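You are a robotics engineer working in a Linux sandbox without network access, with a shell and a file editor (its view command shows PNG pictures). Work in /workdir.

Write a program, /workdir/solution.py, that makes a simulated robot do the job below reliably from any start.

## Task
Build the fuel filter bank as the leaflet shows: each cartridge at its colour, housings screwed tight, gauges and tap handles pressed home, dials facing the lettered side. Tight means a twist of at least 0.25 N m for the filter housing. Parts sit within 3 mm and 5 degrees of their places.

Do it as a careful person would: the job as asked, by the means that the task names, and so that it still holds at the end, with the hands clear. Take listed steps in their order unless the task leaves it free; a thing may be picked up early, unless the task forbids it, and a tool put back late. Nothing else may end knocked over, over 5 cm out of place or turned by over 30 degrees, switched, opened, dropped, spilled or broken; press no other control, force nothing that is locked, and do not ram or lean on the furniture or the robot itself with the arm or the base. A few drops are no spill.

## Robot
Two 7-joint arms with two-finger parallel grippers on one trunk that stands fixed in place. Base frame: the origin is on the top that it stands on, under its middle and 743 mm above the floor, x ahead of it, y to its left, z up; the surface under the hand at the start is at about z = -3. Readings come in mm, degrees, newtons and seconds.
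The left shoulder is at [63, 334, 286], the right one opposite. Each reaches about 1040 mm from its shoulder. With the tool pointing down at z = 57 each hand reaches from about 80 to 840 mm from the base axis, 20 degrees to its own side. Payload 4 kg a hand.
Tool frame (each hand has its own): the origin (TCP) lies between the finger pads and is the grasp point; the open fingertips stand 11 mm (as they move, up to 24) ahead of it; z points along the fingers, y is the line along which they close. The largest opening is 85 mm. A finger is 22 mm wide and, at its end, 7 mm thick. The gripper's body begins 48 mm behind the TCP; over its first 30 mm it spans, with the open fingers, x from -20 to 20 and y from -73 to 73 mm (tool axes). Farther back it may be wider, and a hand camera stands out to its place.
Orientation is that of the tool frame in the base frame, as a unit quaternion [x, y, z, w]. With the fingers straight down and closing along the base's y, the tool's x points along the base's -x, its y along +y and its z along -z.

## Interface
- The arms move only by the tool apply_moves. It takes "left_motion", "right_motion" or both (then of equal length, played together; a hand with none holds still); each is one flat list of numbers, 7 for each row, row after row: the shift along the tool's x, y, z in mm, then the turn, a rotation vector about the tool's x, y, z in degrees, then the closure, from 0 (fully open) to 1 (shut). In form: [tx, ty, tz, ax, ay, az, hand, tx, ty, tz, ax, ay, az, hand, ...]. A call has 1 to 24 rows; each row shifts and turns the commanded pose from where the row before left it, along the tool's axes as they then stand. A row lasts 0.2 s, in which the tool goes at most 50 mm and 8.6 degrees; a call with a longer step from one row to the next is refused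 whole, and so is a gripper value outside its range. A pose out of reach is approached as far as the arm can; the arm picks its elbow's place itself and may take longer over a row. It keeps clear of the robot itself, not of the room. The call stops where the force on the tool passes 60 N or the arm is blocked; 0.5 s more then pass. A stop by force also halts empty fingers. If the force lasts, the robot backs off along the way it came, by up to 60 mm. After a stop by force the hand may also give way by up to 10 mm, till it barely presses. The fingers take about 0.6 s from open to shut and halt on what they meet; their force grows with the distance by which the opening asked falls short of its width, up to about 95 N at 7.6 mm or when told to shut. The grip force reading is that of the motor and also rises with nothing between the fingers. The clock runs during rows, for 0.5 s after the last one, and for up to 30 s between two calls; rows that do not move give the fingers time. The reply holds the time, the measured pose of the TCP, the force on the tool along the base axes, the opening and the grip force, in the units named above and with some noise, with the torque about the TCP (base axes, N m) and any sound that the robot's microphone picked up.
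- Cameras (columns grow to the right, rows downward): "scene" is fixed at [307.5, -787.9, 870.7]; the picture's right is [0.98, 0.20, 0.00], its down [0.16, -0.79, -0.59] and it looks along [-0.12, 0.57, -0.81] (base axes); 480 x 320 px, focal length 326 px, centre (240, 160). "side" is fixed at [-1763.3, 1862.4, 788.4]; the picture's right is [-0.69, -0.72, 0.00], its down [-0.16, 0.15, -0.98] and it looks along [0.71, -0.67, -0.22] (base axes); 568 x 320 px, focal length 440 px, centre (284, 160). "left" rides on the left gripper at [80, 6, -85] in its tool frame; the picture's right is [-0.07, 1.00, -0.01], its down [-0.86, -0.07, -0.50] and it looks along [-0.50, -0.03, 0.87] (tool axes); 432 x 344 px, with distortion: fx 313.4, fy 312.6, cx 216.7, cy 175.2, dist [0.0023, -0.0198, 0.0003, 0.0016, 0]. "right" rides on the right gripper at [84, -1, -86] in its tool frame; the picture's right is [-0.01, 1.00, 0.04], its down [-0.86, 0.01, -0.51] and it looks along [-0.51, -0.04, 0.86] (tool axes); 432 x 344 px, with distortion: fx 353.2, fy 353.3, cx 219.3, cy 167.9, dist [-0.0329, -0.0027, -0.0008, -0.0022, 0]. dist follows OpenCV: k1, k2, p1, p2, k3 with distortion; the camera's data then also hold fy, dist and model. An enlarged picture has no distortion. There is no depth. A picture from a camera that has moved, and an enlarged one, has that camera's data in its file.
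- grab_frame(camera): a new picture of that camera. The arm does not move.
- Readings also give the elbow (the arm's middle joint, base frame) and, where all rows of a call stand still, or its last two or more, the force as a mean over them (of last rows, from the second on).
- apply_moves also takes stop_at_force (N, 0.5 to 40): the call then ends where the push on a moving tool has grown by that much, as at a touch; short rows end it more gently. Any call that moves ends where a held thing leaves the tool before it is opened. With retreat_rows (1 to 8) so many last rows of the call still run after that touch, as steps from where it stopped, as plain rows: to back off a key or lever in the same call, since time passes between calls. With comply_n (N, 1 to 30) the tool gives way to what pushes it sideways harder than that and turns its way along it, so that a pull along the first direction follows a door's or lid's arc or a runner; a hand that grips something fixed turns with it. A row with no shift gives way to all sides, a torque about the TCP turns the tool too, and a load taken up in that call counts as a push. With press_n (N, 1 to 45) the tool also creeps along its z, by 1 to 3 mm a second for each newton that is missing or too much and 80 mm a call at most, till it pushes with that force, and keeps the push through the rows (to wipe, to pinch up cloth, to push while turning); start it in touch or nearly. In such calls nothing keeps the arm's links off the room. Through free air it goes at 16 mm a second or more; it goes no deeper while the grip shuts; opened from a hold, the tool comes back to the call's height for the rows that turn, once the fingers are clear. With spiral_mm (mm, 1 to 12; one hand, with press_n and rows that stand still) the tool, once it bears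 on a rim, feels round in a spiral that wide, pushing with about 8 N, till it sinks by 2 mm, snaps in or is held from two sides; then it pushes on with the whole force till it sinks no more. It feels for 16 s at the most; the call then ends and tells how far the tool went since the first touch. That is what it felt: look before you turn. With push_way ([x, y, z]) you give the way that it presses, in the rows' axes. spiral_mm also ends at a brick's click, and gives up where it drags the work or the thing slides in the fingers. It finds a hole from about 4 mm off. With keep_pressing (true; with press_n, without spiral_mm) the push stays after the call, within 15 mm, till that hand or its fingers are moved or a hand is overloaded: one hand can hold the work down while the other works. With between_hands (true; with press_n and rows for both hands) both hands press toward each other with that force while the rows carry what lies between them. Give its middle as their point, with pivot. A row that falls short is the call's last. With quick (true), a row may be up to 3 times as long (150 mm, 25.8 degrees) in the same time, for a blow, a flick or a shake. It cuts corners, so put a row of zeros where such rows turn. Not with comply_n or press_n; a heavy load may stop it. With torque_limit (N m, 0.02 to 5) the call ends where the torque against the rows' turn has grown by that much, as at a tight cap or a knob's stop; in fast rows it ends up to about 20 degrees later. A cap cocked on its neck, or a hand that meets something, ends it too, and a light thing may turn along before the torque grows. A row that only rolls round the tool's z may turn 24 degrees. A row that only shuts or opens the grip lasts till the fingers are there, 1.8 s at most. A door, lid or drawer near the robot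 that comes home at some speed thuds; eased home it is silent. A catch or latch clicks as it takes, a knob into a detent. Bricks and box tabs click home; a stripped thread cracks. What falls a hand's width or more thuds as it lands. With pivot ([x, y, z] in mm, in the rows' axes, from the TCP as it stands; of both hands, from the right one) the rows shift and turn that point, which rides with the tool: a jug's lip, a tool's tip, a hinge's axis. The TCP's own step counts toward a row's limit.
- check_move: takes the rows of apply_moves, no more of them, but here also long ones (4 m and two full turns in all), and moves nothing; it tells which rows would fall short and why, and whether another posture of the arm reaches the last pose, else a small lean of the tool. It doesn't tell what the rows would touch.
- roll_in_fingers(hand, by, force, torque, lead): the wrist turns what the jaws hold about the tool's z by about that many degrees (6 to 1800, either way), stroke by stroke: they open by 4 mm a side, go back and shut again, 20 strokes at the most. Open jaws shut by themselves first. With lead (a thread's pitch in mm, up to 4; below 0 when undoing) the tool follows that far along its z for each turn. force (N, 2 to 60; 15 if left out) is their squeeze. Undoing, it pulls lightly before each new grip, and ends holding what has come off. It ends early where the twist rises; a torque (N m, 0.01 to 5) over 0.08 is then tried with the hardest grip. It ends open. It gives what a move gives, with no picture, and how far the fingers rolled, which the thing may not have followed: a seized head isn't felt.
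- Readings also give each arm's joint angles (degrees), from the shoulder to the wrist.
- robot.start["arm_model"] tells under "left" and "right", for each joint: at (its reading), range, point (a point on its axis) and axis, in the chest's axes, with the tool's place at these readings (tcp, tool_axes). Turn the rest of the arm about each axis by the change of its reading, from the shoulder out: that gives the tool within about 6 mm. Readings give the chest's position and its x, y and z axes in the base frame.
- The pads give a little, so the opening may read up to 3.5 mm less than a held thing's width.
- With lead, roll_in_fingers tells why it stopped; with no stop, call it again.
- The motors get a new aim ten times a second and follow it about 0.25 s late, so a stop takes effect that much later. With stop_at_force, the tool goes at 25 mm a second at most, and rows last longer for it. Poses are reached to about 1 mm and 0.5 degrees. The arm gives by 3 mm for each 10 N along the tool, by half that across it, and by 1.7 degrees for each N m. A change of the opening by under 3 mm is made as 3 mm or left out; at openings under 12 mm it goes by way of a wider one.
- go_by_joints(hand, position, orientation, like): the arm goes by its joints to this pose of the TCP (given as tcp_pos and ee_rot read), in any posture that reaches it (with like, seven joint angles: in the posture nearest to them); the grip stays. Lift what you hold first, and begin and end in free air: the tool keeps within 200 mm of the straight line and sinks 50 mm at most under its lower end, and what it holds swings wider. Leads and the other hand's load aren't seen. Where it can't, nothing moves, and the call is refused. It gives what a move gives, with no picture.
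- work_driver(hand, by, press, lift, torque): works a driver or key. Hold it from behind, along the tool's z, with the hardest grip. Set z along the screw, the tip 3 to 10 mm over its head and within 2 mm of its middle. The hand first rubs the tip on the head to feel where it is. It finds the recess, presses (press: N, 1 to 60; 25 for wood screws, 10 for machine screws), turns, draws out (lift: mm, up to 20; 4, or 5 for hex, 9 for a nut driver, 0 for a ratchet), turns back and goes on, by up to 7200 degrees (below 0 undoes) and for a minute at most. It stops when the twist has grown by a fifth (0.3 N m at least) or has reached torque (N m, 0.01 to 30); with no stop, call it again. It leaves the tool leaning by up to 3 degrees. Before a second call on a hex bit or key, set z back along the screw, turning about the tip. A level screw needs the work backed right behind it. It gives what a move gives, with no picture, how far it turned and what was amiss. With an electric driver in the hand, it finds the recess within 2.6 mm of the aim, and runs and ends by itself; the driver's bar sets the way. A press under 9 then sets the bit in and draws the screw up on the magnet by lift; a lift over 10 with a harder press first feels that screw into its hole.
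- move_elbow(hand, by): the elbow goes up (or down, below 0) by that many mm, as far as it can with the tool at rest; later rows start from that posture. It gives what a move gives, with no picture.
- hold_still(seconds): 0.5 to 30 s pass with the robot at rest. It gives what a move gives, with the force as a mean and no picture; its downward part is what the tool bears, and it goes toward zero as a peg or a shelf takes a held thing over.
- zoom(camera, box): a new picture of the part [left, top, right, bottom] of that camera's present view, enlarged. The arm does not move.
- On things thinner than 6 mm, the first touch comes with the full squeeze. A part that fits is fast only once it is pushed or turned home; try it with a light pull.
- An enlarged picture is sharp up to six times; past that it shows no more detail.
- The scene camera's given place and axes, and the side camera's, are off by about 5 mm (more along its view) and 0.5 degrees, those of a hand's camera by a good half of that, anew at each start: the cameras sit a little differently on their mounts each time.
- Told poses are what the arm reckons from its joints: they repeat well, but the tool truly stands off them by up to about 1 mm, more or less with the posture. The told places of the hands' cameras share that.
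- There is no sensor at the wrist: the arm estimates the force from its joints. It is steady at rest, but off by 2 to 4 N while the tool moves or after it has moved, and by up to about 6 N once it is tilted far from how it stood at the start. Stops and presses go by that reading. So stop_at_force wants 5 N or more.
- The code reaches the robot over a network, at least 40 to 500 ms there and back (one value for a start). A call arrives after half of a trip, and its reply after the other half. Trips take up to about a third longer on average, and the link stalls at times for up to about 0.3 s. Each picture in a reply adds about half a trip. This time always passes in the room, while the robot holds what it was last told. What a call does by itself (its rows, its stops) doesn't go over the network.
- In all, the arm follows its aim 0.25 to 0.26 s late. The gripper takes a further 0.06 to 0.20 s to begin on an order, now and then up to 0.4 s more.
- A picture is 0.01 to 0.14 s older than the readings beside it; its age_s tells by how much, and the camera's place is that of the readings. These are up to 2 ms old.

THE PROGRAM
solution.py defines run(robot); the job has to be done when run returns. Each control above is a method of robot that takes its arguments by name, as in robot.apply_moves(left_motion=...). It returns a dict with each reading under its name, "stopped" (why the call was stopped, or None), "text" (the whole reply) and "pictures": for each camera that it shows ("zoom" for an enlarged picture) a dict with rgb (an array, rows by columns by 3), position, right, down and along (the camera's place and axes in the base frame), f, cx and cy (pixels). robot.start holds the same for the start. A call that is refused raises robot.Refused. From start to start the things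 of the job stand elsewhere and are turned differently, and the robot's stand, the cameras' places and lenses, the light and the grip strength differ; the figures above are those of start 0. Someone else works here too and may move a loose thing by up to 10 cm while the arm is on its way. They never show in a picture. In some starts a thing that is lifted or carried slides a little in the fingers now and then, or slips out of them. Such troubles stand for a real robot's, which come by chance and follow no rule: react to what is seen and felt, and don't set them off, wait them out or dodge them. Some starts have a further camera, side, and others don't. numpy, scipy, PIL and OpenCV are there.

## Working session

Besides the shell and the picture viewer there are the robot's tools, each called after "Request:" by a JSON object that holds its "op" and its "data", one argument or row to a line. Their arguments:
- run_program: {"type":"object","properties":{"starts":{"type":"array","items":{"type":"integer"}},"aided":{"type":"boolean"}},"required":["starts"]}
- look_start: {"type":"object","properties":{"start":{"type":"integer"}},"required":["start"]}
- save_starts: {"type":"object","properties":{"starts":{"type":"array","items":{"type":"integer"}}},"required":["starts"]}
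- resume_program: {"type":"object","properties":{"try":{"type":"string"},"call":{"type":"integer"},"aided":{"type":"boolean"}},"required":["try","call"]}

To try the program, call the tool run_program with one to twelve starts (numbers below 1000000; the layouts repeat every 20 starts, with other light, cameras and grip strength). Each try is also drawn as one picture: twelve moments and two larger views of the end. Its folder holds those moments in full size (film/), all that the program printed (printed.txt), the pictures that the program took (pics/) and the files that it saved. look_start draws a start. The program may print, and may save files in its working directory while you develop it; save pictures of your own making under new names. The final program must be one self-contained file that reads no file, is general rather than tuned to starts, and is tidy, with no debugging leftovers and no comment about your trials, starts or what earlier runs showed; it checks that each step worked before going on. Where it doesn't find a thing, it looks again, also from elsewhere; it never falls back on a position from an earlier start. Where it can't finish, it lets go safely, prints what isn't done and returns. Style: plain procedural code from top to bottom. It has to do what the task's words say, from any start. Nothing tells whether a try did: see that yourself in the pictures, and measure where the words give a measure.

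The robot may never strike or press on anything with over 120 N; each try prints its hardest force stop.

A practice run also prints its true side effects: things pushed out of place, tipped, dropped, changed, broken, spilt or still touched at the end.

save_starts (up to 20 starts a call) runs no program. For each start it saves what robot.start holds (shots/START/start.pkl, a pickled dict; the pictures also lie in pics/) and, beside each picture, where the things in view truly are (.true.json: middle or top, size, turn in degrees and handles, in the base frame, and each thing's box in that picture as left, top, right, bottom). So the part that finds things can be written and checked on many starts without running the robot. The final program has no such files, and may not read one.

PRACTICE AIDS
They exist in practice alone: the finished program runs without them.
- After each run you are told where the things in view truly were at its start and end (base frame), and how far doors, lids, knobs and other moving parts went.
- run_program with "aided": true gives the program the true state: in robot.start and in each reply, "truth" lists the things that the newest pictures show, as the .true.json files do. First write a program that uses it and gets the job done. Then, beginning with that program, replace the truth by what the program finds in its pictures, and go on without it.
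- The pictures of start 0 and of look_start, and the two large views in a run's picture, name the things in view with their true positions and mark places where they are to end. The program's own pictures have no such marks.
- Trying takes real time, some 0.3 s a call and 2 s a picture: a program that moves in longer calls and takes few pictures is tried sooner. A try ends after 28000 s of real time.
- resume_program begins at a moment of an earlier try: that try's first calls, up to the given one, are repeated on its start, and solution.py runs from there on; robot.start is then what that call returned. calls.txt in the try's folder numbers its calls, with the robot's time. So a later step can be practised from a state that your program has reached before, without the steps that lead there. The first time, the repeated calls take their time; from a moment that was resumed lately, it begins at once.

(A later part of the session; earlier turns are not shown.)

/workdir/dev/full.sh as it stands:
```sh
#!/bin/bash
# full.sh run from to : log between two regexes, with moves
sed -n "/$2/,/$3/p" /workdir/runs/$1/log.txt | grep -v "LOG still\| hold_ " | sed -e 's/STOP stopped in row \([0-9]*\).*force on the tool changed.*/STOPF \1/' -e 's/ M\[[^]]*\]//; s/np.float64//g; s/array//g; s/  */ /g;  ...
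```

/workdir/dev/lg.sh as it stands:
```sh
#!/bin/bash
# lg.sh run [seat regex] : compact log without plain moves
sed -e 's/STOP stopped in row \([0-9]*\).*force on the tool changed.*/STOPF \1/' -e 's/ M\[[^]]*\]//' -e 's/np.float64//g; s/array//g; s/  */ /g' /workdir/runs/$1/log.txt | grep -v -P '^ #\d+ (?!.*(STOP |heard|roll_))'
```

```bash
cd /workdir && cat src/p3_move.py
```

```text
# ---------------------------------------------------------------- the arms' geometry

UPPER_ARM, FOREARM, WRIST_TO_TCP, LINK_RADIUS = 420.8, 314.3, 309.6, 50.0
JOINT_MARGINS = np.array([8, 6, 8, 2.5, 8, 5, 6])

# Joints 2 to 6 of an arm that is drawn in.
TUCKED, UPRIGHT = (-20.0, 0, 105, 0, 90), (0.0, 0, 92, 0, 88)


def forward(hand, angles):
    """The tool's pose, and a point and the direction of each joint's axis."""
    model = W["robot"].start["arm_model"][hand]
    pose, points, axes = shift(*W["robot"].start["chest position"]), [], []
    for point, axis, angle in zip(np.array(model["point"]), np.array(model["axis"]), angles - np.array(model["at"])):
        points.append(apply(pose, point))
        axes.append(pose[:3, :3] @ axis)
        step = turn(*axis * angle)
        step[:3, 3] = point - step[:3, :3] @ point
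        pose = pose @ step
    return pose @ frame(model["tcp"], model["tool_axes"][2], model["tool_axes"][0]), np.array(points), np.array(axes)


def within_limits(hand, angles, share=1.0):
    low, high = np.array(W["robot"].start["arm_model"][hand]["range"]).T
    return bool(np.all((angles > low + share * JOINT_MARGINS) & (angles < high - share * JOINT_MARGINS)))


def reach_from(hand, angles, pose):
    """The joint angles that the arm comes to when it goes from these to the pose, or None."""
    for _ in range(25):
        now, points, axes = forward(hand, angles)
        miss = np.r_[pose[:3, 3] - now[:3, 3], 300 * np.radians(turn_of(pose @ inv(now)))]
        if norm(miss) < 0.3:
            return angles if within_limits(hand, angles) else None
        slope = np.vstack([np.cross(axes, now[:3, 3] - points).T, 300 * axes.T])
        change = np.degrees(slope.T @ np.linalg.solve(slope @ slope.T + 25 * np.eye(6), miss))
        angles = angles + change * min(1, 12 / np.abs(change).max())
    return None


def rough_postures(hand, pose):
    """Joint angles that about reach the pose with the elbow up, the easiest first."""
    span = pose[:3, 3] - WRIST_TO_TCP * pose[:3, 2] - SHOULDERS[hand]
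    if not 240 < norm(span) < UPPER_ARM + FOREARM - 12:
        return []
    side = 1 if hand == "left" else -1
    out = (UPPER_ARM ** 2 - FOREARM ** 2 + span @ span) / (2 * norm(span))
    found = []
    for swivel, lean, flip in itertools.product(range(-60, 61, 12), (1, -1), (1, -1)):
        elbow = apply(frame((0, 0, 0), span, UP) @ turn(z=swivel), (np.sqrt(UPPER_ARM ** 2 - out ** 2), 0, out))
        angles, axes = [], np.eye(4)
        for link, sign in ((unit(elbow), lean), (unit(span - elbow), 1), (pose[:3, 2], flip)):
            local = link @ axes[:3, :3]
            angles += [heading(sign * local), sign * np.degrees(np.arccos(np.clip(local[2], -1, 1)))]
            axes = axes @ turn(z=angles[-2]) @ turn(y=angles[-1])
        angles = np.array(angles + [heading(-pose[:3, 0] @ axes[:3, :3])]) * (-side, 1, side, 1, side, 1, side)
        if within_limits(hand, angles, 0.0):
            cramped = max(0, 25 - abs(angles[5])) + 12 * (flip < 0) + max(0, abs(angles[6]) - 150)
            found.append((abs(swivel) + 0.3 * (abs(angles[2]) + abs(angles[4])) + 2 * cramped, angles))
    return [angles for _, angles in sorted(found, key=lambda item: item[0])]


def link_points(hand, angles):
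    """Points along the middle of the upper arm and the forearm."""
    points = forward(hand, angles)[1]
    return np.vstack([np.linspace(points[1], points[3], 9)[3:], np.linspace(points[3], points[5], 7)[1:]])


def link(a, b):
    return rod(LINK_RADIUS, -45, norm(b - a) + 45, frame(a, b - a, (0.6, 0.8, 0.01)))


def arm_shape(hand, angles):
    """The upper arm, the forearm, the hand and what it holds."""
    pose, points, _ = forward(hand, angles)
    links = [link(points[1], points[3]), link(points[3], points[5])]
    return links + placed(hand_shape(opening(hand)) + load_shape(hand), pose)


def load_shape(hand):
    part = W["held"][hand]
    return shape_of(part, part["in_hand"]) if part else []


def arm_clearance(hand, angles, tool_points, solids, limit):
    """How far the arm, with these points riding on its tool, stays from the solids and the bench."""
    points = apply(forward(hand, angles)[0], tool_points)
    return min(clearance(points, solids, limit), points[:, 2].min() - W["bench"],
               clearance(link_points(hand, angles), solids, limit + LINK_RADIUS) - LINK_RADIUS)


def folds_onto_itself(hand, angles, gap=12):
    pose, points, _ = forward(hand, angles)
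    return clearance(apply(pose, hand_skin(60)), [link(points[1], points[3])], gap) < gap


def posture_for(hand, poses, solids=()):
    """Joint angles for the first pose from which straight moves reach all the others, or None."""
    solids = STAND + W["fixtures"] + list(solids)
    for angles in rough_postures(hand, poses[0])[:6]:
        chain = []
        for pose in poses:
            angles = reach_from(hand, angles, pose)
            if angles is None or clearance(link_points(hand, angles), solids, 99) < LINK_RADIUS + 25:
                break
            if folds_onto_itself(hand, angles, 20):
                break
            chain.append(angles)
        else:
            return chain[0]
    return None


# ---------------------------------------------------------------- moving

STILL = np.zeros(6)


class Setback(Exception):
    """A step did not work out."""


class Refusal(Setback):
    """The robot would not do a call."""


def require(condition, trouble):
    if not condition:
        raise Setback(trouble)


def call(control, **arguments):
    try:
        reply = getattr(W["robot"], control)(**arguments)
    except W["robot"].Refused as refusal:
        raise Refusal(str(refusal)) from None
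    W["now"] = {**W["now"], **reply}
    return reply


def tool(hand):
    pose = shift(*W["now"][hand + "_tcp_pos"])
    pose[:3, :3] = Rotation.from_quat(W["now"][hand + "_ee_rot"]).as_matrix()
    return pose


def joints(hand):
    return np.array(W["now"][hand + "_joint angles"], float)


def opening(hand):
    return W["now"][hand + "_gripper_width"]


def is_holding(hand):
    """Whether something keeps the fingers wider than they were told to be."""
    return opening(hand) > FULL_OPENING * (1 - W["closure"][hand]) + 0.7


def play(hand, steps, **options):
    """Plays rows of shift and turn with the grip as it was last set."""
    rows = [float(value) for step in steps for value in (*step, W["closure"][hand])]
    return call("apply_moves", **{hand + "_motion": rows}, **options)


def set_opening(hand, width):
    closure = float(np.clip(1 - width / FULL_OPENING, 0, 1))
    if abs(closure - W["closure"][hand]) > 0.01:
        W["closure"][hand] = closure
        play(hand, [STILL])


def glide(hand, pose, pace=30.0, **options):
    """Moves the tool in a straight line, by at most pace mm a row. Tells why it was stopped, if it was."""
    start = W["aim"][hand]
    count = int(max(norm(pose[:3, 3] - start[:3, 3]) / pace, norm(turn_of(inv(start) @ pose)) / 7)) + 1
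    way = [blend(start, pose, share) for share in np.linspace(0, 1, count + 1)]
    steps = [np.r_[(inv(a) @ b)[:3, 3], turn_of(inv(a) @ b)] for a, b in zip(way, way[1:])]
    for first in range(0, count, 24):
        stopped = play(hand, steps[first:first + 24], **options)["stopped"]
        if stopped:
            break
    W["aim"][hand] = tool(hand) if stopped else pose
    return stopped


def glide_freely(hand, pose, pace=30.0, within=2.0):
    """Moves the tool through free air, and makes up for what it falls short."""
    for _ in range(3):
        stopped = glide(hand, pose, pace)
        require(not stopped, f"the {hand} arm was stopped ({stopped})")
        if within < 2:
            pause()
        miss = inv(pose) @ tool(hand)
        if max(norm(miss[:3, 3]), norm(turn_of(miss))) < within:
            return
        require(norm(W["now"][hand + "_ft_force"]) < 14, f"the {hand} hand touches something")
        W["aim"][hand] = blend(pose, tool(hand), 1 if norm(miss[:3, 3]) > 2 else 0.7)
    require(norm(miss[:3, 3]) < 3, f"the {hand} hand did not get there")


def settle(hand, pose):
    glide_freely(hand, pose, 15, within=0.6)


def feel_to(hand, pose, pace=5.0):
    """Moves the tool slowly, till it is there or touches something. Tells whether it touched."""
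    return bool(glide(hand, pose, pace, stop_at_force=8))


def sunk(hand, depth):
    """The arm's aim, set so far below the height at which the tool stands."""
    return shift(z=tool(hand)[2, 3] - depth - W["aim"][hand][2, 3]) @ W["aim"][hand]


def press(hand, newtons, **options):
    """Pushes straight down. The arm's aim then lies below the tool by as much as the arm gives."""
    reply = play(hand, [STILL] * 6, press_n=newtons, push_way=(-tool(hand)[2, :3]).tolist(), **options)
    W["aim"][hand] = tool(hand) if reply["stopped"] else sunk(hand, 0.4 * newtons)


def roll(hand, **arguments):
    """Turns what is between the fingers about the tool's axis. Tells why it stopped, if it did."""
    stopped = call("roll_in_fingers", hand=hand, **arguments)["stopped"]
    W["aim"][hand], W["closure"][hand] = tool(hand), 1 - opening(hand) / FULL_OPENING
    return stopped


def joint_steps(start, goal):
    return np.linspace(start, goal, 2 + int(np.abs(goal - start) @ (11, 11, 8, 9, 6, 6, 2) / 22))


def find_route(hand, goal, other_at=None):
    """Joint angles to pass through, so that the arm gets to the goal clear of everything; or None."""
    start = joints(hand)
    solids = obstacles() + arm_shape(OTHER[hand], joints(OTHER[hand]) if other_at is None else other_at)
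    points = np.vstack([hand_skin(round(opening(hand)))] + [skin([solid]) for solid in load_shape(hand)])
    gaps = [arm_clearance(hand, end, points, solids, 32) for end in (start, goal)]
    if gaps[1] < 1:
        return None
    room = min(gaps) - 0.2 * abs(min(gaps)) - 0.5
    sides = []
    for end in (start, goal):
        pose = forward(hand, end)[0]
        near = [reach_from(hand, end, away) for away in (pose @ shift(z=-90), shift(z=130) @ pose)]
        tucked = np.r_[np.clip(end[0] - end[2], -160, 160), TUCKED, end[6]]
        sides.append([angles for angles in near if angles is not None] + [tucked])
    stops = [start] + sides[0] + sides[1][::-1] + [goal]

    @functools.cache
    def is_free(a, b):
        return all(arm_clearance(hand, angles, points, solids, 32) > room and not folds_onto_itself(hand, angles)
                   for angles in joint_steps(stops[a], stops[b])[1:-1])

    routes = [(0, *between, len(stops) - 1) for count in range(len(stops) - 1)
              for between in itertools.combinations(range(1, len(stops) - 1), count)]
    for route in sorted(routes, key=lambda r: sum(norm(stops[a] - stops[b]) + 15 for a, b in zip(r, r[1:]))):
        if all(is_free(a, b) for a, b in zip(route, route[1:])):
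            return [stops[i] for i in route[1:]]
    return None


def go_leg(hand, goal, halvings=3):
    """Goes to these joint angles. A leg that the robot declines is halved, and a short one is made by rows."""
    pose = forward(hand, goal)[0]
    try:
        stopped = call("go_by_joints", hand=hand, position=pose[:3, 3].tolist(), like=goal.tolist(),
                       orientation=Rotation.from_matrix(pose[:3, :3]).as_quat().tolist())["stopped"]
        W["aim"][hand] = tool(hand) if stopped else pose
    except Refusal:
        if halvings:
            go_leg(hand, (joints(hand) + goal) / 2, halvings - 1)
            return go_leg(hand, goal, halvings - 1)
        stopped = glide(hand, pose)
        if apart(tool(hand), pose) > 5:
            raise
    require(not stopped, f"the {hand} arm was stopped ({stopped})")


def swing(hand, goal):
    """Goes straight in joint space, in legs that are short enough to keep the tool near a straight line."""
    way = np.array([forward(hand, angles)[0][:3, 3] for angles in np.linspace(joints(hand), goal, 9)])
    bulge = max(norm(way - np.linspace(way[0], way[-1], 9)).max(), 4 * (way[[0, -1], 2].min() - way[:, 2].min()))
    for angles in np.linspace(joints(hand), goal, 2 + int(np.sqrt(bulge / 120)))[1:]:
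        go_leg(hand, angles)


def follow(hand, route):
    """Takes the arm along a route. Tells whether there was one and the robot agreed to it."""
    try:
        for angles in route or ():
            swing(hand, angles)
    except Refusal:
        return False
    return bool(route)


def parkings(hand, firsts=(-50, -90, -10, -130, 30)):
    return [np.r_[first, bends, joints(hand)[6]] for bends in (TUCKED, UPRIGHT) for first in firsts]


def make_room(hand, postures, wanted=80):
    """Tucks the other arm away if it is nearer than wanted to any of these postures of this one."""
    other = OTHER[hand]
    solids = [solid for angles in postures for solid in arm_shape(hand, angles)]

    def gap(angles):
        return arm_clearance(other, angles, hand_skin(round(opening(other))), solids, wanted)

    if not W["held"][other] and gap(joints(other)) < wanted:
        for goal in sorted(parkings(other), key=gap, reverse=True):
            if gap(goal) < gap(joints(other)) + 5 or follow(other, find_route(other, goal)):
                return


def travel(hand, goal, then=()):
    """Takes the arm to these joint angles, with room for the straight moves that follow. Tells whether it could."""
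    ahead = [goal] + [angles for pose in then if (angles := reach_from(hand, goal, pose)) is not None]
    make_room(hand, ahead + list(np.linspace(joints(hand), goal, 6)[1:-1]))
    other, route = OTHER[hand], find_route(hand, goal)
    for parked in () if route or W["held"][other] else parkings(other):
        if find_route(hand, goal, parked) and follow(other, find_route(other, parked)):
            return follow(hand, find_route(hand, goal, parked))
    return follow(hand, route)


# ---------------------------------------------------------------- looking

def tool_in_camera(hand):
    return inv(W["lens_error"][hand]) @ np.mean(W["mounts"][hand], axis=0)


def look(hand, points=None, margin=8.0):
    """A view from a hand's camera: all it sees, or enlarged round some points."""
    if points is None:
        picture = call("grab_frame", camera=hand)["pictures"][hand]
    else:
        lens = W["robot"].start["pictures"][hand]
        size = np.array(np.shape(lens["rgb"])[1::-1])
        local = apply(tool_in_camera(hand) @ inv(tool(hand)), points)
        uv = pixels({"centre": np.array([lens["cx"], lens["cy"]]), "f": lens["f"]}, local)
        half = np.ptp(uv, axis=0) / 2 + margin * lens["f"] / max(local[:, 2].min(), 50)
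        half = size * np.clip((half / size).max(), 1 / 12, 1 / 2)
        middle = np.clip((uv.min(0) + uv.max(0)) / 2, half, size - half)
        box = [int(round(edge)) for edge in (*(middle - half), *(middle + half))]
        picture = call("zoom", camera=hand, box=box)["pictures"]["zoom"]
    view = make_view(hand, picture)
    W["mounts"][hand].append(inv(view["told"]) @ tool(hand))
    view["fingers"] = hand_shape(opening(hand))[6:]
    view["arms"] = arm_shape(hand, joints(hand))[:1] + arm_shape(OTHER[hand], joints(OTHER[hand]))[:18]
    return view


def screens_in(view, solids=()):
    """The robot's own parts and some further solids, in the frame of the view's camera."""
    eye = inv(eye_of(view))
    screens = placed(view["fingers"], tool_in_camera(view["hand"]))
    for solid in placed(view["arms"] + list(solids), eye):
        centre, radius = solid["pose"][:3, 3], norm(solid["half"])
        if centre[2] < 2 * radius or in_picture(view, pixels(view, centre), -1.5 * radius * view["f"] / centre[2]):
            screens.append(solid)
    return screens


def pause():
    call("hold_still", seconds=0.5)


def aim_camera(hand, target, away, leans=(0, 15, 30), spins=range(0, 360, 30), bearings=range(0, 360, 45)):
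    """Points a hand's camera at the target from about so far away. Tells whether it could."""
    options = []
    for lean in leans:
        for bearing, spin in itertools.product(bearings if lean else (0,), spins):
            line = (turn(z=bearing) @ turn(y=lean))[:3, 2]
            pose = frame(target + away * line, -line, turn(z=spin)[:3, 0]) @ tool_in_camera(hand)
            options.append((2 * abs(lean - leans[0]) + slant(pose) + 0.3 * norm(turn_of(inv(tool(hand)) @ pose)), pose))
    busy = arm_shape(OTHER[hand], joints(OTHER[hand])) if W["held"][OTHER[hand]] else []
    solids = obstacles() + busy
    for _, pose in sorted(options, key=lambda option: option[0]):
        eye = (pose @ inv(tool_in_camera(hand)))[:3, 3]
        if slant(pose) > 62 or clearance(apply(pose, hand_skin(85)), solids, 30) < 30:
            continue
        angles = posture_for(hand, [pose], busy)
        if angles is None or any(hides(s, target[None], eye, 15)[0] for s in STAND + arm_shape(hand, angles)[:1]):
            continue
        if not travel(hand, angles):
            break
        set_opening(hand, FULL_OPENING)
        pause()
        return True
    return False


def slant(pose):
    """How far the tool is from pointing straight down."""
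    return np.degrees(np.arccos(np.clip(-pose[2, 2], -1, 1)))
```

```bash
cd /workdir && cat src/p4c_survey.py
```

```text
# ---------------------------------------------------------------- looking the bench over

# Till the bench has been looked over, the arms stay above all that may stand on it.
UNSEEN = [block((500, 0, 60), (400, 1000, 70)), block((750, 0, 130), (250, 1000, 140))]

# For each sweep over the bench: the rows that the cameras aim at, and from how far.
SWEEPS = [((490, 330, 170), 440), ((560, 410, 260, 120), 380), ((650, 450, 290, 40), 480)]


def view_of(target, away, hands=None, points=None, margin=8.0, **angles):
    """A list with one view of the target, from the first free hand that gets there; empty if none does."""
    for hand in hands or (HANDS if target[1] >= 0 else HANDS[::-1]):
        if not W["held"][hand] and aim_camera(hand, np.array(target, float), away, **angles):
            return [look(hand, points, margin)]
    return []


def sweep(xs, ys, away):
    return [view for y in ys for x in xs for view in view_of((x, y, W["bench"]), away)]


def look_at_pads(hand):
    return [look(hand, apply(tool(hand), corners_of([pad])), 8) for pad in pad_edges()[::2]]


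def read_labels():
    """The colours of the labels under the three stations, from IN to OUT."""
    pose = W["bank"] @ magnify(W["scale"])
    patch = [(x, -43.5, z) for x in range(-27, 28, 3) for z in range(-24, -10, 3)]
    seen = dict.fromkeys(itertools.product(range(3), ("yellow", "red", "blue")), 0.0)
    for bearing in (180, 140, 220):
        for view in view_of(apply(pose, (0, -43.5, -17)), 380, points=corners_of(placed(BANK, pose)),
                            leans=(30, 22), bearings=(bearing, bearing - 20, bearing + 20)):
            prepare(view)
            for station, colour in seen:
                match = paint_match(view, [(colour, point) for point in patch], pose @ STATIONS[station])[0][0]
                seen[station, colour] = max(seen[station, colour], match)
        orders = sorted((sum(seen[label] for label in enumerate(order)), order)
                        for order in itertools.permutations(("yellow", "red", "blue")))
        log("labels", orders[-2:])
        if orders[-1][0] > orders[-2][0] + 0.3:
            return orders[-1][1]
    raise Setback("the bank's labels cannot be read")


def survey_fixtures(views, xs, away):
    """Finds the bank and what stands round it, and measures the cameras. Adds the views that it takes to the list."""
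    views += sweep(xs, (-260, 260, 0), away)
    learn_grey(views)
    find_bank([prepare(view) for view in views])
    middle = W["bank"][1, 3]
    W["fixtures"] = UNSEEN + surroundings(middle - 820, middle + 820)
    for side in (-1, 1):
        end = side * middle + 520
        views += sweep(xs, side * np.linspace(260, end, 1 + max(0, int(np.ceil((end - 290) / 260))))[1:], away)
    pad_views = []
    for hand, spin in itertools.product(HANDS, (90, 270)):
        views += view_of(W["bank"][:3, 3], away - 90, [hand], spins=(spin - 30, spin, spin + 30))
        pad_views += look_at_pads(hand)
    for hand in HANDS:
        calibrate_on_pads([view for view in pad_views if view["hand"] == hand])
    learn_grey(views)
    calibrate([prepare(view) for view in views], pad_views)
    find_tray(views)
    find_leaflet(views)
    W["labels"] = read_labels()


def confirm(part, views):
    """Corrects a loose part's pose by close views. Returns how well the last of them shows it, from 0 to 1."""
    upright = abs(part["pose"][2, 2]) > 0.995
    turning = not upright or part["kind"] in SEAT_TURNS
    flat, leaning = (3, 3, 0.7, 0.3, 0.3, 4 if turning else 0.01), (4, 4, 3, 7, 7, 5)
    trials = [(part["pose"], flat, 0)]
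    if part["kind"] == "housing":
        trials.append((swapped(part), flat, 0.03))
    if turning:
        trials += [(nudge(part["pose"], (0, 0, 0, 0, 0, spin), middle_of(part)), flat, 0.01) for spin in (-8, 8)]
    if not upright or part["kind"] in ("ring", "plug"):
        trials += [(nudge(part["pose"], (0, 0, abs(x + y) / 5, x, y, 0), middle_of(part)), leaning, 0.08)
                   for x, y in ((0, 0), (16, 0), (-16, 0), (0, 16), (0, -16))]
    trials += [(shift(x, y) @ part["pose"], flat, 0.12) for x in (-4, 4) for y in (-4, 4)]
    results = []
    for pose, spread, handicap in trials:
        if any(score > 0.92 - handicap for score, _ in results):
            continue
        for view in views:
            reach = int(np.clip(4 * view["f"] / norm(eye_of(view)[:3, 3] - middle_of(part)), 8, 20))
            pose, share = refine(part, [view], spread, (reach, 12) + FINE, pose)
        results.append((share - handicap, pose))
    score, pose = max(results, key=lambda result: result[0])
    log("confirm", part["kind"], np.round(middle_of(part)), [round(r[0], 2) for r in results], np.round(middle_of(dict(part, pose=pose)) - middle_of(part), 1), np.round(turn_of(pose @ inv(part["pose"]))))
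    note_part("confirm", part, views[-1], pose, score)
    if score > 0.5:
        part["pose"] = pose
    return score


def unhidden(part, view):
    """The share of a part's outline that nothing hides in this view."""
    shape, pose = W["shapes"][part["kind"]], inv(eye_of(view)) @ part["pose"]
    free, whole = (len(outline(shape, pose, view, screens)[0]) for screens in (screens_in(view, beside(part)), []))
    return free / max(whole, 1)


def inspect(part):
    """Takes a close look at a part, from a second side if need be. Tells whether it is there."""
    for bearings in ((90, 135, 45, 180), (270, 225, 315, 0)):
        views = view_of(middle_of(part), 320, points=corners_of(shape_of(part)), leans=(22, 12), bearings=bearings)
        if views and confirm(part, views) * min(1, unhidden(part, views[0]) / 0.8) > 0.55:
            return True
    return False


def loose_parts(seat=None):
    """The parts that lie about; given a seat, those that would fit it."""
    return [part for part in W["parts"] if not part["done"] and all(part is not held for held in W["held"].values())
            and (not seat or sort_of(part) == sort_of(seat))]


def forget(part):
    W["lost_at"].append(middle_of(part))
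    W["parts"] = [other for other in W["parts"] if other is not part]


def vanished(views, but=None):
    """The loose parts that are not where they were, though these views would show them."""
    gone = []
    for part in loose_parts():
        shares = [refine(part, [view], (1.5, 1.5, 0.3, 0.3, 0.3, 2), (5, 3, 2))[1]
                  for view in showing(views, shape_of(part), np.eye(4), 0.9) if unhidden(part, view) > 0.75]
        if shares:
            log("still", part["kind"], np.round(middle_of(part)), np.round(shares, 2))
        if max(shares, default=1) < 0.45 and part is not but:
            gone.append(part)
    return gone


def missing_sorts():
    return [sort for sort, count in PART_LIST.items() if sum(sort_of(part) == sort for part in W["parts"]) < count]


def take_stock(views, rare, near=None, within=1e4):
    """Brings the list of parts up to date by these views. What is not plain in them is looked at closely."""
    views = [prepare(view, W["leaflet"]) for view in views]
    if rare:
        follow_tray(views)
    for part in vanished(views):
        forget(part)
    found = [part for sort in missing_sorts() for part in candidates(*sort, views, rare, near, within)]
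    doubts = 0
    for part in sorted(found, key=lambda candidate: -candidate["score"]):
        taken = any(norm(middle_of(other) - middle_of(part)) < 12 for other in W["parts"])
        if sort_of(part) not in missing_sorts() or taken or overlap(part, obstacles()) > 5:
            continue
        log("candidate", sort_of(part), np.round(middle_of(part)), round(part["score"], 2))
        if part["score"] > 0.66 or part["score"] > 0.3 and doubts < 4 and inspect(part):
            W["parts"].append(part)
        else:
            doubts += 1


def search():
    """Looks for the parts that are missing: round the spot where one got lost, then all over the bench."""
    for x, y, _ in itertools.islice(W["lost_at"], 6):
        if missing_sorts():
            spot, views = np.array([x, y, W["bench"]]), []
            for spin in (90, 270):
                views += view_of(spot, 360, spins=range(spin - 60, spin + 61, 30))
            take_stock(views, True, spot, 260)
    for xs, away in SWEEPS[1:] + SWEEPS[:1]:
        if missing_sorts():
            take_stock(sweep(xs, W["bank"][1, 3] + np.linspace(-560, 560, 6), away), rare=True)
    W["lost_at"] = []


def survey():
    """Finds the bank, the tray, the leaflet and the parts."""
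    for hand in HANDS:
        set_opening(hand, FULL_OPENING)
        calibrate_on_pads([look(hand)] + look_at_pads(hand))
    arms = corners_of([solid for hand in HANDS for solid in arm_shape(hand, joints(hand))])[:, 1]
    W["fixtures"] = UNSEEN + surroundings(min(-520, arms.min() - 45), max(520, arms.max() + 45))
    views = []
    for xs, away in SWEEPS:
        try:
            survey_fixtures(views, xs, away)
            break
        except Setback as trouble:
            print(f"Looking again: {trouble}.")
    else:
        raise Setback("the bank, the tray and the leaflet were not all found")
    bank, middle = placed(scaled(BANK, W["scale"]), W["bank"]), W["bank"][1, 3]
    W.update(bank_tops=bank[:2], fixtures=bank + W["leaflet"] + surroundings(middle - 820, middle + 820))
    take_stock(views, rare=False)
    search()
```

```bash
cd /workdir && bash dev/lg.sh 024_start35 | grep -v "LOG still" | cut -c1-220 | sed -n '25,110p'
```

```text
 LOG candidate ('ring', None) [ 239. -382. 16.] 0.68
 LOG candidate ('gauge', None) [ 354. -350. 15.] 0.63
 LOG confirm gauge [ 354. -350. 15.] [0.76, 0.46, 0.78, 0.67, 0.67, 0.66, 0.46, 0.66, 0.14, 0.35, 0.11, 0.34] [-0.3 0.2 0.5] [ 0. -0. 0.]
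 LOG candidate ('housing', None) [467. 370. 22.] 0.6
 LOG confirm housing [467. 370. 22.] [0.8, 0.35, 0.78, 0.79, 0.75, 0.61, 0.75, 0.75, 0.73, 0.25, 0.68, 0.66, 0.68] [-0.1 0.7 -0.3] [ 0. -0. -0.]
 LOG candidate ('tube', None) [ 446. -383. 41.] 0.6
 LOG confirm tube [ 446. -383. 41.] [0.81] [ 0. 0.2 -0.1] [ 0. 0. -0.]
 LOG candidate ('gauge', None) [ 482. -285. 5.] 0.58
 LOG confirm gauge [ 482. -285. 5.] [0.84, 0.81, 0.83] [-0.1 0.4 0.2] [-0. -0. 0.]
 LOG candidate ('housing', None) [412. 83. 22.] 0.55
 LOG confirm housing [412. 83. 22.] [0.74, 0.42, 0.69, 0.52, 0.65, 0.64, 0.55, 0.66, 0.67, 0.28, 0.44, 0.62, 0.26] [ 0.4 0.1 -0. ] [-0. 0. 0.]
 LOG candidate ('tube', None) [ 461. -483. 41.] 0.49
 LOG confirm tube [ 461. -483. 41.] [0.86] [-0. -0.1 -0. ] [ 0. -0. -0.]
SEAT 0 ('ring', None) wall 767
CHECKPOINT 0 call 108
 LOG PLAN ('ring', None) right 22 [ 273. -528. 16.] {'width': (7.8), 'open': (13.8), 'tilt': 0, 'spin': 285, 'top': 1}
 LOG confirm ring [ 273. -528. 16.] [0.97] [-0.9 0.9 -0.1] [0. 0. 0.]
 LOG ring depth [ 0.2 0. -1.1]
 FIT in hand [-0.89 -0.32 0.87 -0.81 0.91 0.16 0. 0. 0. ] [0.95]
 FIT in hand [ 0.08 0.04 0.26 -0.29 -0.87 -0.01 0. 0. 0. ] [0.83]
 FIT seat [ 0.1 0.3 -0.05] [0.9]
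 LOG lowered ring [-0.3 -0.5 31.9]
 LOG on seat ring [-0. 0.8 9.9] [ 3.9 -12.6 0.5] 0.47
 LOG on seat ring [-0.4 0.4 10. ] [15.6 -9.8 -0.2] 0.41
 LOG on seat ring [ 2.1 -2.3 9.9] [-14.6 17.9 0.2] 0.96
 LOG touched ring [-0.6 -0.6 13.4]
 LOG felt ring [-0.6 -0.6 12.7]
 LOG on seat ring [ 1.4 -1.7 10.2] [-11.5 16.4 0.2] 0.93
 LOG touched ring [-0.6 -0. 0.3]
 LOG felt ring [-0.4 -0.3 -0.3]
 LOG on seat ring [ 0.3 -0.5 2.5] [ 2.8 -4.6 -0.1] 0.45
 LOG on seat ring [0.4 0.2 8.1] [-7.4 8.1 -0.1] 0.39
 LOG on seat ring [-0.2 0.1 -2.2] [-3.2 1.2 0.1] 0.44
 LOG touched ring [0.3 0.7 6.2]
 LOG felt ring [0.2 0.5 5.6]
 LOG on seat ring [ 0.3 -2.5 9.6] [-5.9 21.7 0.8] 0.98
Setback with a ring: the ring is not home.
 LOG on seat ring [ 0.3 -2.5 9.6] [-6. 21.7 0.9] 0.98
 LOG touched ring [-0.1 0.1 2.5]
 LOG felt ring [-0.1 -0.5 1.6]
 LOG on seat ring [0.6 0.6 7.9] [-13.1 -8.7 0.2] 0.52
 LOG touched ring [0.7 1.6 9.1]
 LOG felt ring [0.6 1.5 8.6]
 LOG on seat ring [ 0.3 -2.3 9.5] [-7.3 20.9 0.7] 0.93
 LOG touched ring [0.6 0.2 1.8]
 LOG felt ring [ 0.2 -0.5 0.9]
 LOG on seat ring [0.5 0.7 7.2] [-13. -9.5 0. ] 0.51
Setback with a ring: the ring is not home.
 LOG on seat ring [0.5 0.7 7.2] [-13.1 -9.7 0.1] 0.48
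 LOG on seat ring [ 0.7 -0. 6. ] [-2.7 4.9 0. ] 0.42
 LOG on seat ring [-0.1 0.1 -2.1] [-1.6 1. 0.1] 0.46
 LOG touched ring [ 0.7 0.2 12.9]
 LOG felt ring [ 0.7 0.1 12.3]
 LOG on seat ring [ 0.4 -2.5 10.8] [-1.8 17.5 -0.9] 0.95
 LOG touched ring [ 0.4 -0.3 0.6]
 LOG felt ring [ 0.4 -0.8 -0.1]
 LOG on seat ring [ 0.7 -0.2 7.9] [-12.6 10.1 -0.2] 0.48
 LOG on seat ring [-0.2 0.7 7.4] [ 11.2 -11.5 -0.1] 0.4
 LOG on seat ring [-0.1 0.2 -2.4] [-2.2 1.4 0.1] 0.42
 LOG touched ring [0.3 0.6 7.5]
 LOG felt ring [0.1 0.2 6.4]
 LOG on seat ring [ 0.7 -2.6 9.7] [-7.9 21.3 0.6] 0.96
Setback with a ring: the ring is not home.
 LOG on seat ring [ 0.7 -2.6 9.7] [-7.8 21.3 0.6] 0.97
 LOG touched ring [ 0.6 -0.7 1.7]
 LOG felt ring [ 0.3 -1.1 -0.5]
 LOG on seat ring [ 0.2 -0.3 1.2] [-0.3 -2.6 -0. ] 0.5
 LOG on seat ring [-0. -0.1 5.2] [-11.3 8.5 -0.2] 0.46
 LOG on seat ring [ 0.2 -0.1 6.2] [-5.4 10.7 0.3] 0.46
 LOG touched ring [ 0.2 -0.3 1.6]
 LOG felt ring [ 0.6 -0.5 -0.5]
 LOG on seat ring [ 0.2 -0. 4.8] [ 6.8 -5.4 -0.1] 0.53
 LOG touched ring [-0.1 0.1 1.8]
 LOG felt ring [-0.2 -0.3 0.8]
 LOG on seat ring [ 0.8 -0.3 1. ] [-1.7 -4.8 0. ] 0.48
 LOG on seat ring [0.3 0.3 7.3] [-7.5 7.5 -0. ] 0.43
 LOG on seat ring [-0.4 0.5 4.1] [ -6.5 -10.3 -0.1] 0.43
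 LOG perched 0.2916666666666667
Setback with a ring: the ring is not on its seat.
 LOG candidate ('ring', None) [284. 2. 35.] 0.92
 LOG confirm ring [284. 2. 35.] [0.48, 0.34, 0.49, 0.31, 0.33, 0.43, 0.2, 0.22, 0.36, 0.21] [-0.2 -1.2 2.9] [15. -7. 1.]
 LOG confirm ring [284. 2. 35.] [0.41, 0.38, 0.52, 0.38, 0.52, 0.46, 0.28, 0.24, 0.22, 0.25] [-1. -0.8 2.4] [18. -9. 0.]
 LOG candidate ('ring', None) [284. 2. 35.] 0.91
 LOG confirm ring [284. 2. 35.] [0.35, 0.33, 0.4, 0.39, 0.39, 0.4, 0.21, 0.18, 0.36, 0.29] [-0.2 -0.9 3. ] [ 12. -10. -0.]
 LOG confirm ring [284. 2. 35.] [0.39, 0.39, 0.58, 0.38, 0.61, 0.44, 0.34, 0.22, 0.21, 0.25] [-0.3 -0.3 6.8] [-19. 33. 0.]
 LOG candidate ('ring', None) [284. 2. 35.] 0.93
```

```bash
cd /workdir && ls runs/024_start35/ && ls runs/024_start35/fits | head -60 && cat dev/mont.py && sed -n 1,60p src/p1_shapes.py
```

```text
calls.txt
ck_0.pkl
film
film.png
fits
log.txt
pics
printed.txt
solution.py
start.pkl
views
0087_001_calibrate.png
0093_confirm.png
0096_confirm.png
0099_confirm.png
0102_confirm.png
0105_confirm.png
0108_confirm.png
0114_confirm.png
0124_002_inhand.png
0129_003_inhand.png
0129_004_seat.png
0140_onseat.png
0146_onseat.png
0149_onseat.png
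0161_onseat.png
0173_onseat.png
0177_onseat.png
0180_onseat.png
0192_onseat.png
0194_onseat.png
0206_onseat.png
0218_onseat.png
0230_onseat.png
0232_onseat.png
0236_onseat.png
0239_onseat.png
0251_onseat.png
0263_onseat.png
0267_onseat.png
0270_onseat.png
0282_onseat.png
0284_onseat.png
0296_onseat.png
0300_onseat.png
0303_onseat.png
0315_onseat.png
0327_onseat.png
0331_onseat.png
0334_onseat.png
0349_confirm.png
0352_confirm.png
0361_confirm.png
0364_confirm.png
0373_confirm.png
0376_confirm.png
0382_confirm.png
0390_005_inhand.png
0398_confirm.png
0401_confirm.png
0404_confirm.png
import sys
from PIL import Image, ImageDraw
# mont.py out cols scale rot files...
out,cols,sc,rot=sys.argv[1],int(sys.argv[2]),float(sys.argv[3]),int(sys.argv[4])
fs=sys.argv[5:]
ims=[Image.open(f).convert('RGB').rotate(rot,expand=True) for f in fs]
ims=[i.resize((int(i.width*sc),int(i.height*sc)),Image.LANCZOS) for i in ims]
w=max(i.width for i in ims);h=max(i.height for i in ims)
W=Image.new('RGB',(w*cols,h*((len(ims)+cols-1)//cols)))
for k,i in enumerate(ims):
    ImageDraw.Draw(i).text((2,2),fs[k].split('/')[-1][:-4],fill=(255,255,0))
    W.paste(i,((k%cols)*w,(k//cols)*h))
W.save(out)
# ---------------------------------------------------------------- the things of the job, at scale 1
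# A part's frame has its origin under its foot and z up, as it sits on the bank. The bank's frame lies in the
# middle of its top face, with x from IN to OUT and y away from the lettered side.

def rounded_bar(centre, half, radius):
    bar = block(centre, half)
    ways = unit(np.array([w for w in itertools.product((0, 1, 2), repeat=3) if max(w) == 2], float))
    bar["corners"] = np.vstack([(bar["half"] - radius + radius * ways) * side for side in np.sign(bar["corners"])])
    return bar


SHAPES = {
    "ring": [rod(24.5, 0, 3.6), lathe([(3.6, 19.85)])],
    "tube": [lathe([(0, 7.9), (0.8, 8.5), (64.7, 8.5), (65.5, 7.9)]), lathe([(65.5, 6.05)]), lathe([(0, 6.05)])],
    "cartridge": [rod(16.35, 0, 65.5), lathe([(65.5, 8.9)]), lathe([(0, 8.9)])],
    "plug": [lathe([(0, 4.4), (2, 5.8), (11.2, 5.8)]), rod(15.3, 11.2, 14.9),
             lathe([(14.9, 7), (24.3, 7), (25.3, 6)])],
    "housing": [rod(24, 0, 16.2), rod(23.3, 16.2, 78.5), rod(24, 78.5, 91),
                lathe([(91, 23.3), (94.5, 23.3), (97.4, 22.1), (98.6, 19.2)])],
    "handle": [block((0, 0, 6.65), (7.5, 7.5, 6.65)), rounded_bar((0, 0, 19.1), (21.25, 7.25, 6), 3.45)],
    "gauge": [lathe([(0, 3.35), (2.05, 4.6), (13.7, 4.6)]), rod(7.9, 13.7, 23.3),
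              lathe([(-9.1, 18.3), (-8.7, 19.45), (8.1, 19.45), (8.7, 18.85)], shift(z=41.7) @ turn(x=90))],
}

STATIONS = [shift(76.35 * i) for i in (-1, 0, 1)]
TAPS = [shift(133.2 * i, -24.2) for i in (-1, 1)]
SOCKETS = [shift(133.2 * i, 24.2) for i in (-1, 1)]
BANK_HEIGHT, BOSS_HEIGHT, TAP_HEIGHT, SOCKET_HEIGHT = 33.6, 14.1, 10.3, 14.9

BANK_PLATES = [block((0, 0, -31.5), (163.4, 54, 2.1)), block((0, 0, -0.5), (152.3, 43.5, 0.5))]
FITTINGS = (BANK_PLATES[:1]
            + [lathe([(BOSS_HEIGHT, 5.65), (31.6, 5.65), (33, 3.95)], at) for at in STATIONS]
            + [rod(9.75, 0, SOCKET_HEIGHT, at) for at in SOCKETS]
            + [rod(9.9, 0, TAP_HEIGHT, at) for at in TAPS]
            + [block((0, 0, 16.55), (2.9, 2.9, 6.25), at) for at in TAPS])
BANK_EDGES = (FITTINGS + BANK_PLATES[1:]
              + [lathe([rim], at) for at in STATIONS for rim in ((BOSS_HEIGHT, 17.95), (33, 3.95))])
BANK = ([block((0, 0, -15), (152.3, 43.5, 15))] + FITTINGS + [rod(7, -176, 176, shift(z=-15) @ turn(y=90))]
        + [rod(19.2, 0, BOSS_HEIGHT, at) for at in STATIONS])

# The tray's frame lies in the middle of its top, with the ring rails toward -y.
TRAY_HEIGHT, RAIL_HEIGHT = 8.8, 7.9
TRAY = ([block((0, 0, -TRAY_HEIGHT / 2), (106.5, 116, TRAY_HEIGHT / 2))]
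        + [rod(9.7, 0, 14.6, shift(70.7 * i, -26.2)) for i in (-1, 0, 1)]
        + [rod(9.5, 0, 16.6, shift(37.8 * i, 32.2)) for i in (-1, 1)]
        + [rod(5.7, 0, 17, shift(70.7 * i, 93.7)) for i in (-1, 0, 1)]
        + [block((70.7 * i + 11.5 * j, -85.7, RAIL_HEIGHT / 2), (2.6, 29.6, RAIL_HEIGHT / 2))
           for i in (-1, 0, 1) for j in (-1, 1)])

# The leaflet's frame lies on the bench under the middle of its lower edge, and it leans back toward +y.
LEAFLET = [block((0, 141, -1), (195, 141, 1), turn(x=60)), block((0, 141, -1), (225, 141, 1), turn(x=60)),
           block((0, 110, 50), (225, 50, 50))]

# The robot's fixed parts: the foot, bracket and pole of its head, and the columns of the arms.
SHOULDERS = {"left": np.array([60.0, 330.0, 286.0]), "right": np.array([60.0, -330.0, 286.0])}
STAND = ([rod(57, -10, 90), block((-10, 0, 105), (100, 37, 27)),
          rod(27, 0, 1100, frame((3, 0, 105), (-0.22, -0.02, 1), (1, 0, 0)))]
         + [rod(57, -10, 335, shift(*at[:2])) for at in SHOULDERS.values()]
         + [block((*at[:2], -4), (54, 54, 8)) for at in SHOULDERS.values()])
```

```bash
cd /workdir && python dev/mont.py v/a.png 4 0.9 0 runs/024_start35/fits/0129_004_seat.png runs/024_start35/fits/01{40,46,49,61,73,77,80,92}_onseat.png runs/024_start35/fits/0{206,236,239}_onseat.png; bash dev/full.sh 024_start35 "FIT seat" "LOG touched" 200 | head -40
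```

```text
 FIT seat [ 0.1 0.3 -0.05] [0.9]
 #130 apply r feel p[282.9 26.0 96.7] F[-0.1 0.1 1.5] w7.2 g19.6 
 #131 apply r p[283.0 26.1 97.0] F[0.0 0.0 1.6] w7.2 g19.4 
 #133 apply r feel p[282.7 25.7 89.5] F[-0.6 0.5 0.0] w7.2 g19.5 
 LOG lowered ring [-0.3 -0.5 31.9]
 #135 apply r p[282.7 25.9 89.8] F[-0.3 1.2 -0.5] w13.7 g0.1 
 #136 apply r p[282.5 25.7 97.2] F[-0.6 0.3 1.0] w13.7 g0.0 
 #137 apply r p[282.5 25.6 97.1] F[-0.6 0.3 0.9] w29.5 g0.0 
 #138 apply r p[282.6 24.8 150.1] F[-1.5 -0.4 -0.8] w29.5 g0.0 
 LOG on seat ring [-0. 0.8 9.9] [ 3.9 -12.6 0.5] 0.47
 #141 go_by r p[391.8 -306.9 299.2] F[0.4 -0.3 0.0] w29.5 g0.1 
 #142 go_by r p[187.4 -479.8 400.7] F[0.8 1.2 1.6] w29.5 g0.1 
 #143 go_by l p[372.4 297.2 346.5] F[0.3 -0.4 0.2] w85.2 g0.1 
 #144 go_by l p[257.1 -33.3 249.2] F[0.9 -0.4 -0.2] w85.2 g0.1 
 LOG on seat ring [-0.4 0.4 10. ] [15.6 -9.8 -0.2] 0.41
 #147 go_by l p[299.7 -44.0 247.9] F[-0.8 -0.1 0.2] w85.2 g0.0 
 LOG on seat ring [ 2.1 -2.3 9.9] [-14.6 17.9 0.2] 0.96
 #150 apply l p[299.8 -44.1 248.0] F[-0.5 0.3 0.0] w38.9 g0.0 
 #151 go_by l p[283.0 2.9 162.0] F[1.0 -0.1 0.0] w38.9 g0.1 
 #152 apply l p[283.1 3.0 161.9] F[1.0 -0.2 0.2] w46.8 g0.1 
 #154 apply l feel p[283.4 3.5 77.0] F[0.1 -1.0 0.3] w46.8 g0.1 
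 #155 apply l feel p[282.6 2.5 71.8] F[-1.5 -2.0 1.4] w46.8 g0.3 STOPF 7
 LOG touched ring [-0.6 -0.6 13.4]
```

View /workdir/v/a.png

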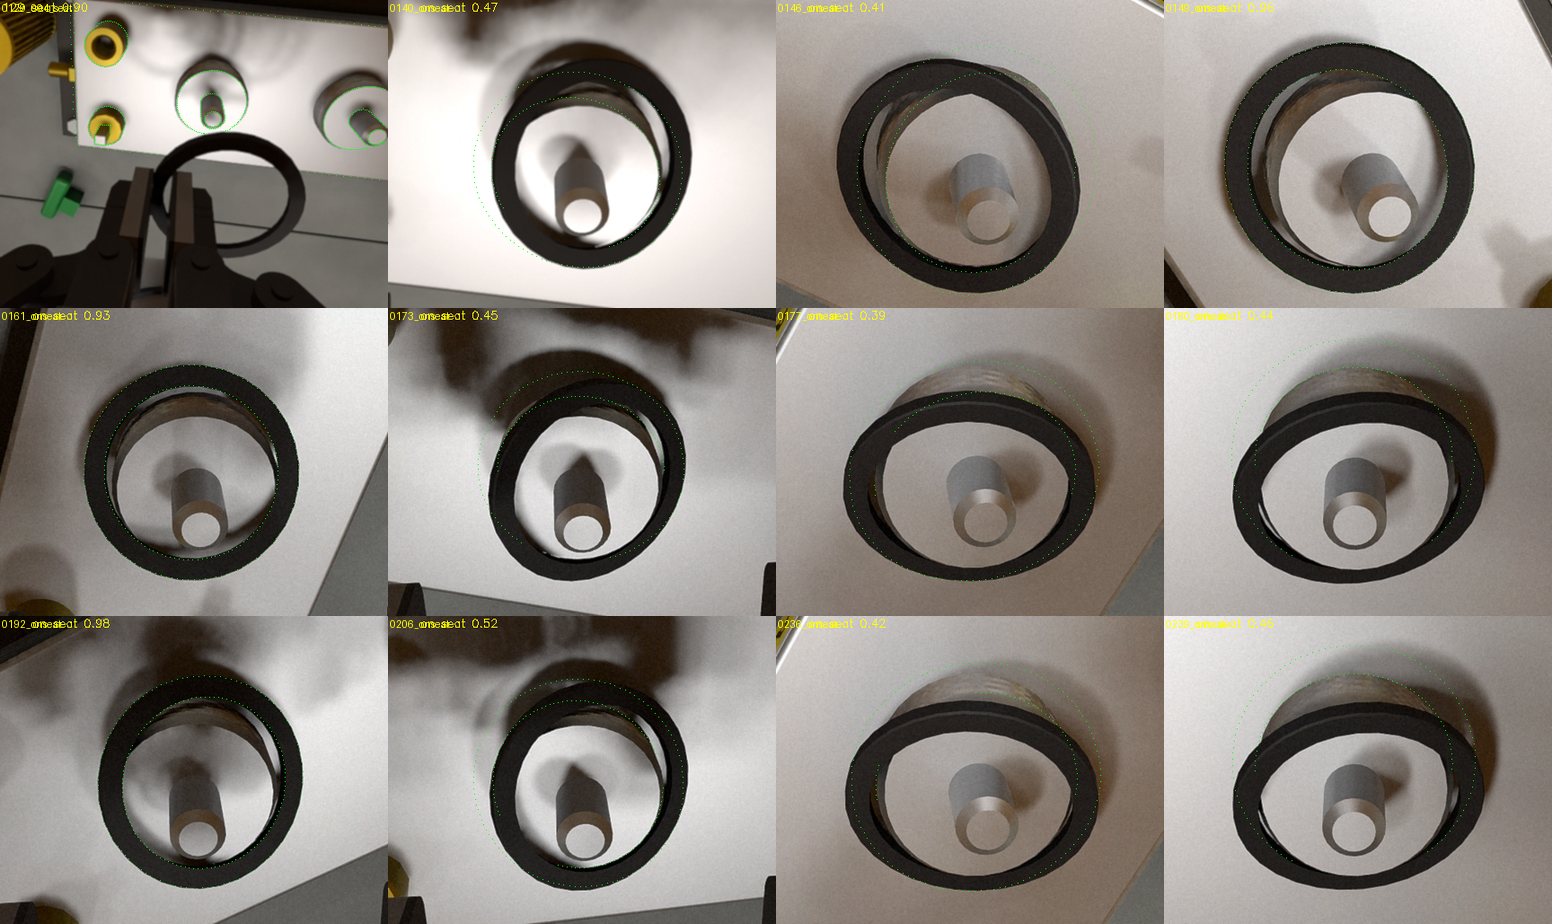

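```bash
cd /workdir && for r in runs/02[0-4]_start*; do bash dev/lg.sh $(basename $r) | grep -v "LOG still" | awk -v r=$(basename $r) '/PLAN \(.ring/{t=$0; sub(/.*tilt.: /,"",t); sub(/,.*/,"",t)} /lowered ring/{f=1; next} f&&/on seat ring/{print r, "tilt",t, $0; f=0}'; done | cut -c1-120 | awk '{print}' | grep -v " 0\.[6-9][0-9]*$\| 1\.0$" ; echo; for r in runs/02[0-4]_start*; do grep -c "lowered ring" $r/log.txt; done | paste -sd+ | bc;  grep -l "touched ring" runs/02[0-4]_start*/log.txt
```

```text
023_start26 tilt 0  LOG on seat ring [-0.4 -0.1 8.2] [10.2 10.8 -0.1] 0.3
023_start30 tilt 0  LOG on seat ring [-0.4 0.1 0.8] [ 2.1 -2.5 -0. ] 0.31
024_start35 tilt 0  LOG on seat ring [-0. 0.8 9.9] [ 3.9 -12.6 0.5] 0.47

runs/020_start21/log.txt
runs/020_start23/log.txt
runs/020_start24/log.txt
runs/022_start32/log.txt
runs/023_start23/log.txt
runs/023_start26/log.txt
runs/023_start29/log.txt
runs/023_start30/log.txt
runs/024_start23/log.txt
runs/024_start27/log.txt
runs/024_start29/log.txt
runs/024_start33/log.txt
runs/024_start35/log.txtbash: bc: command not found
```

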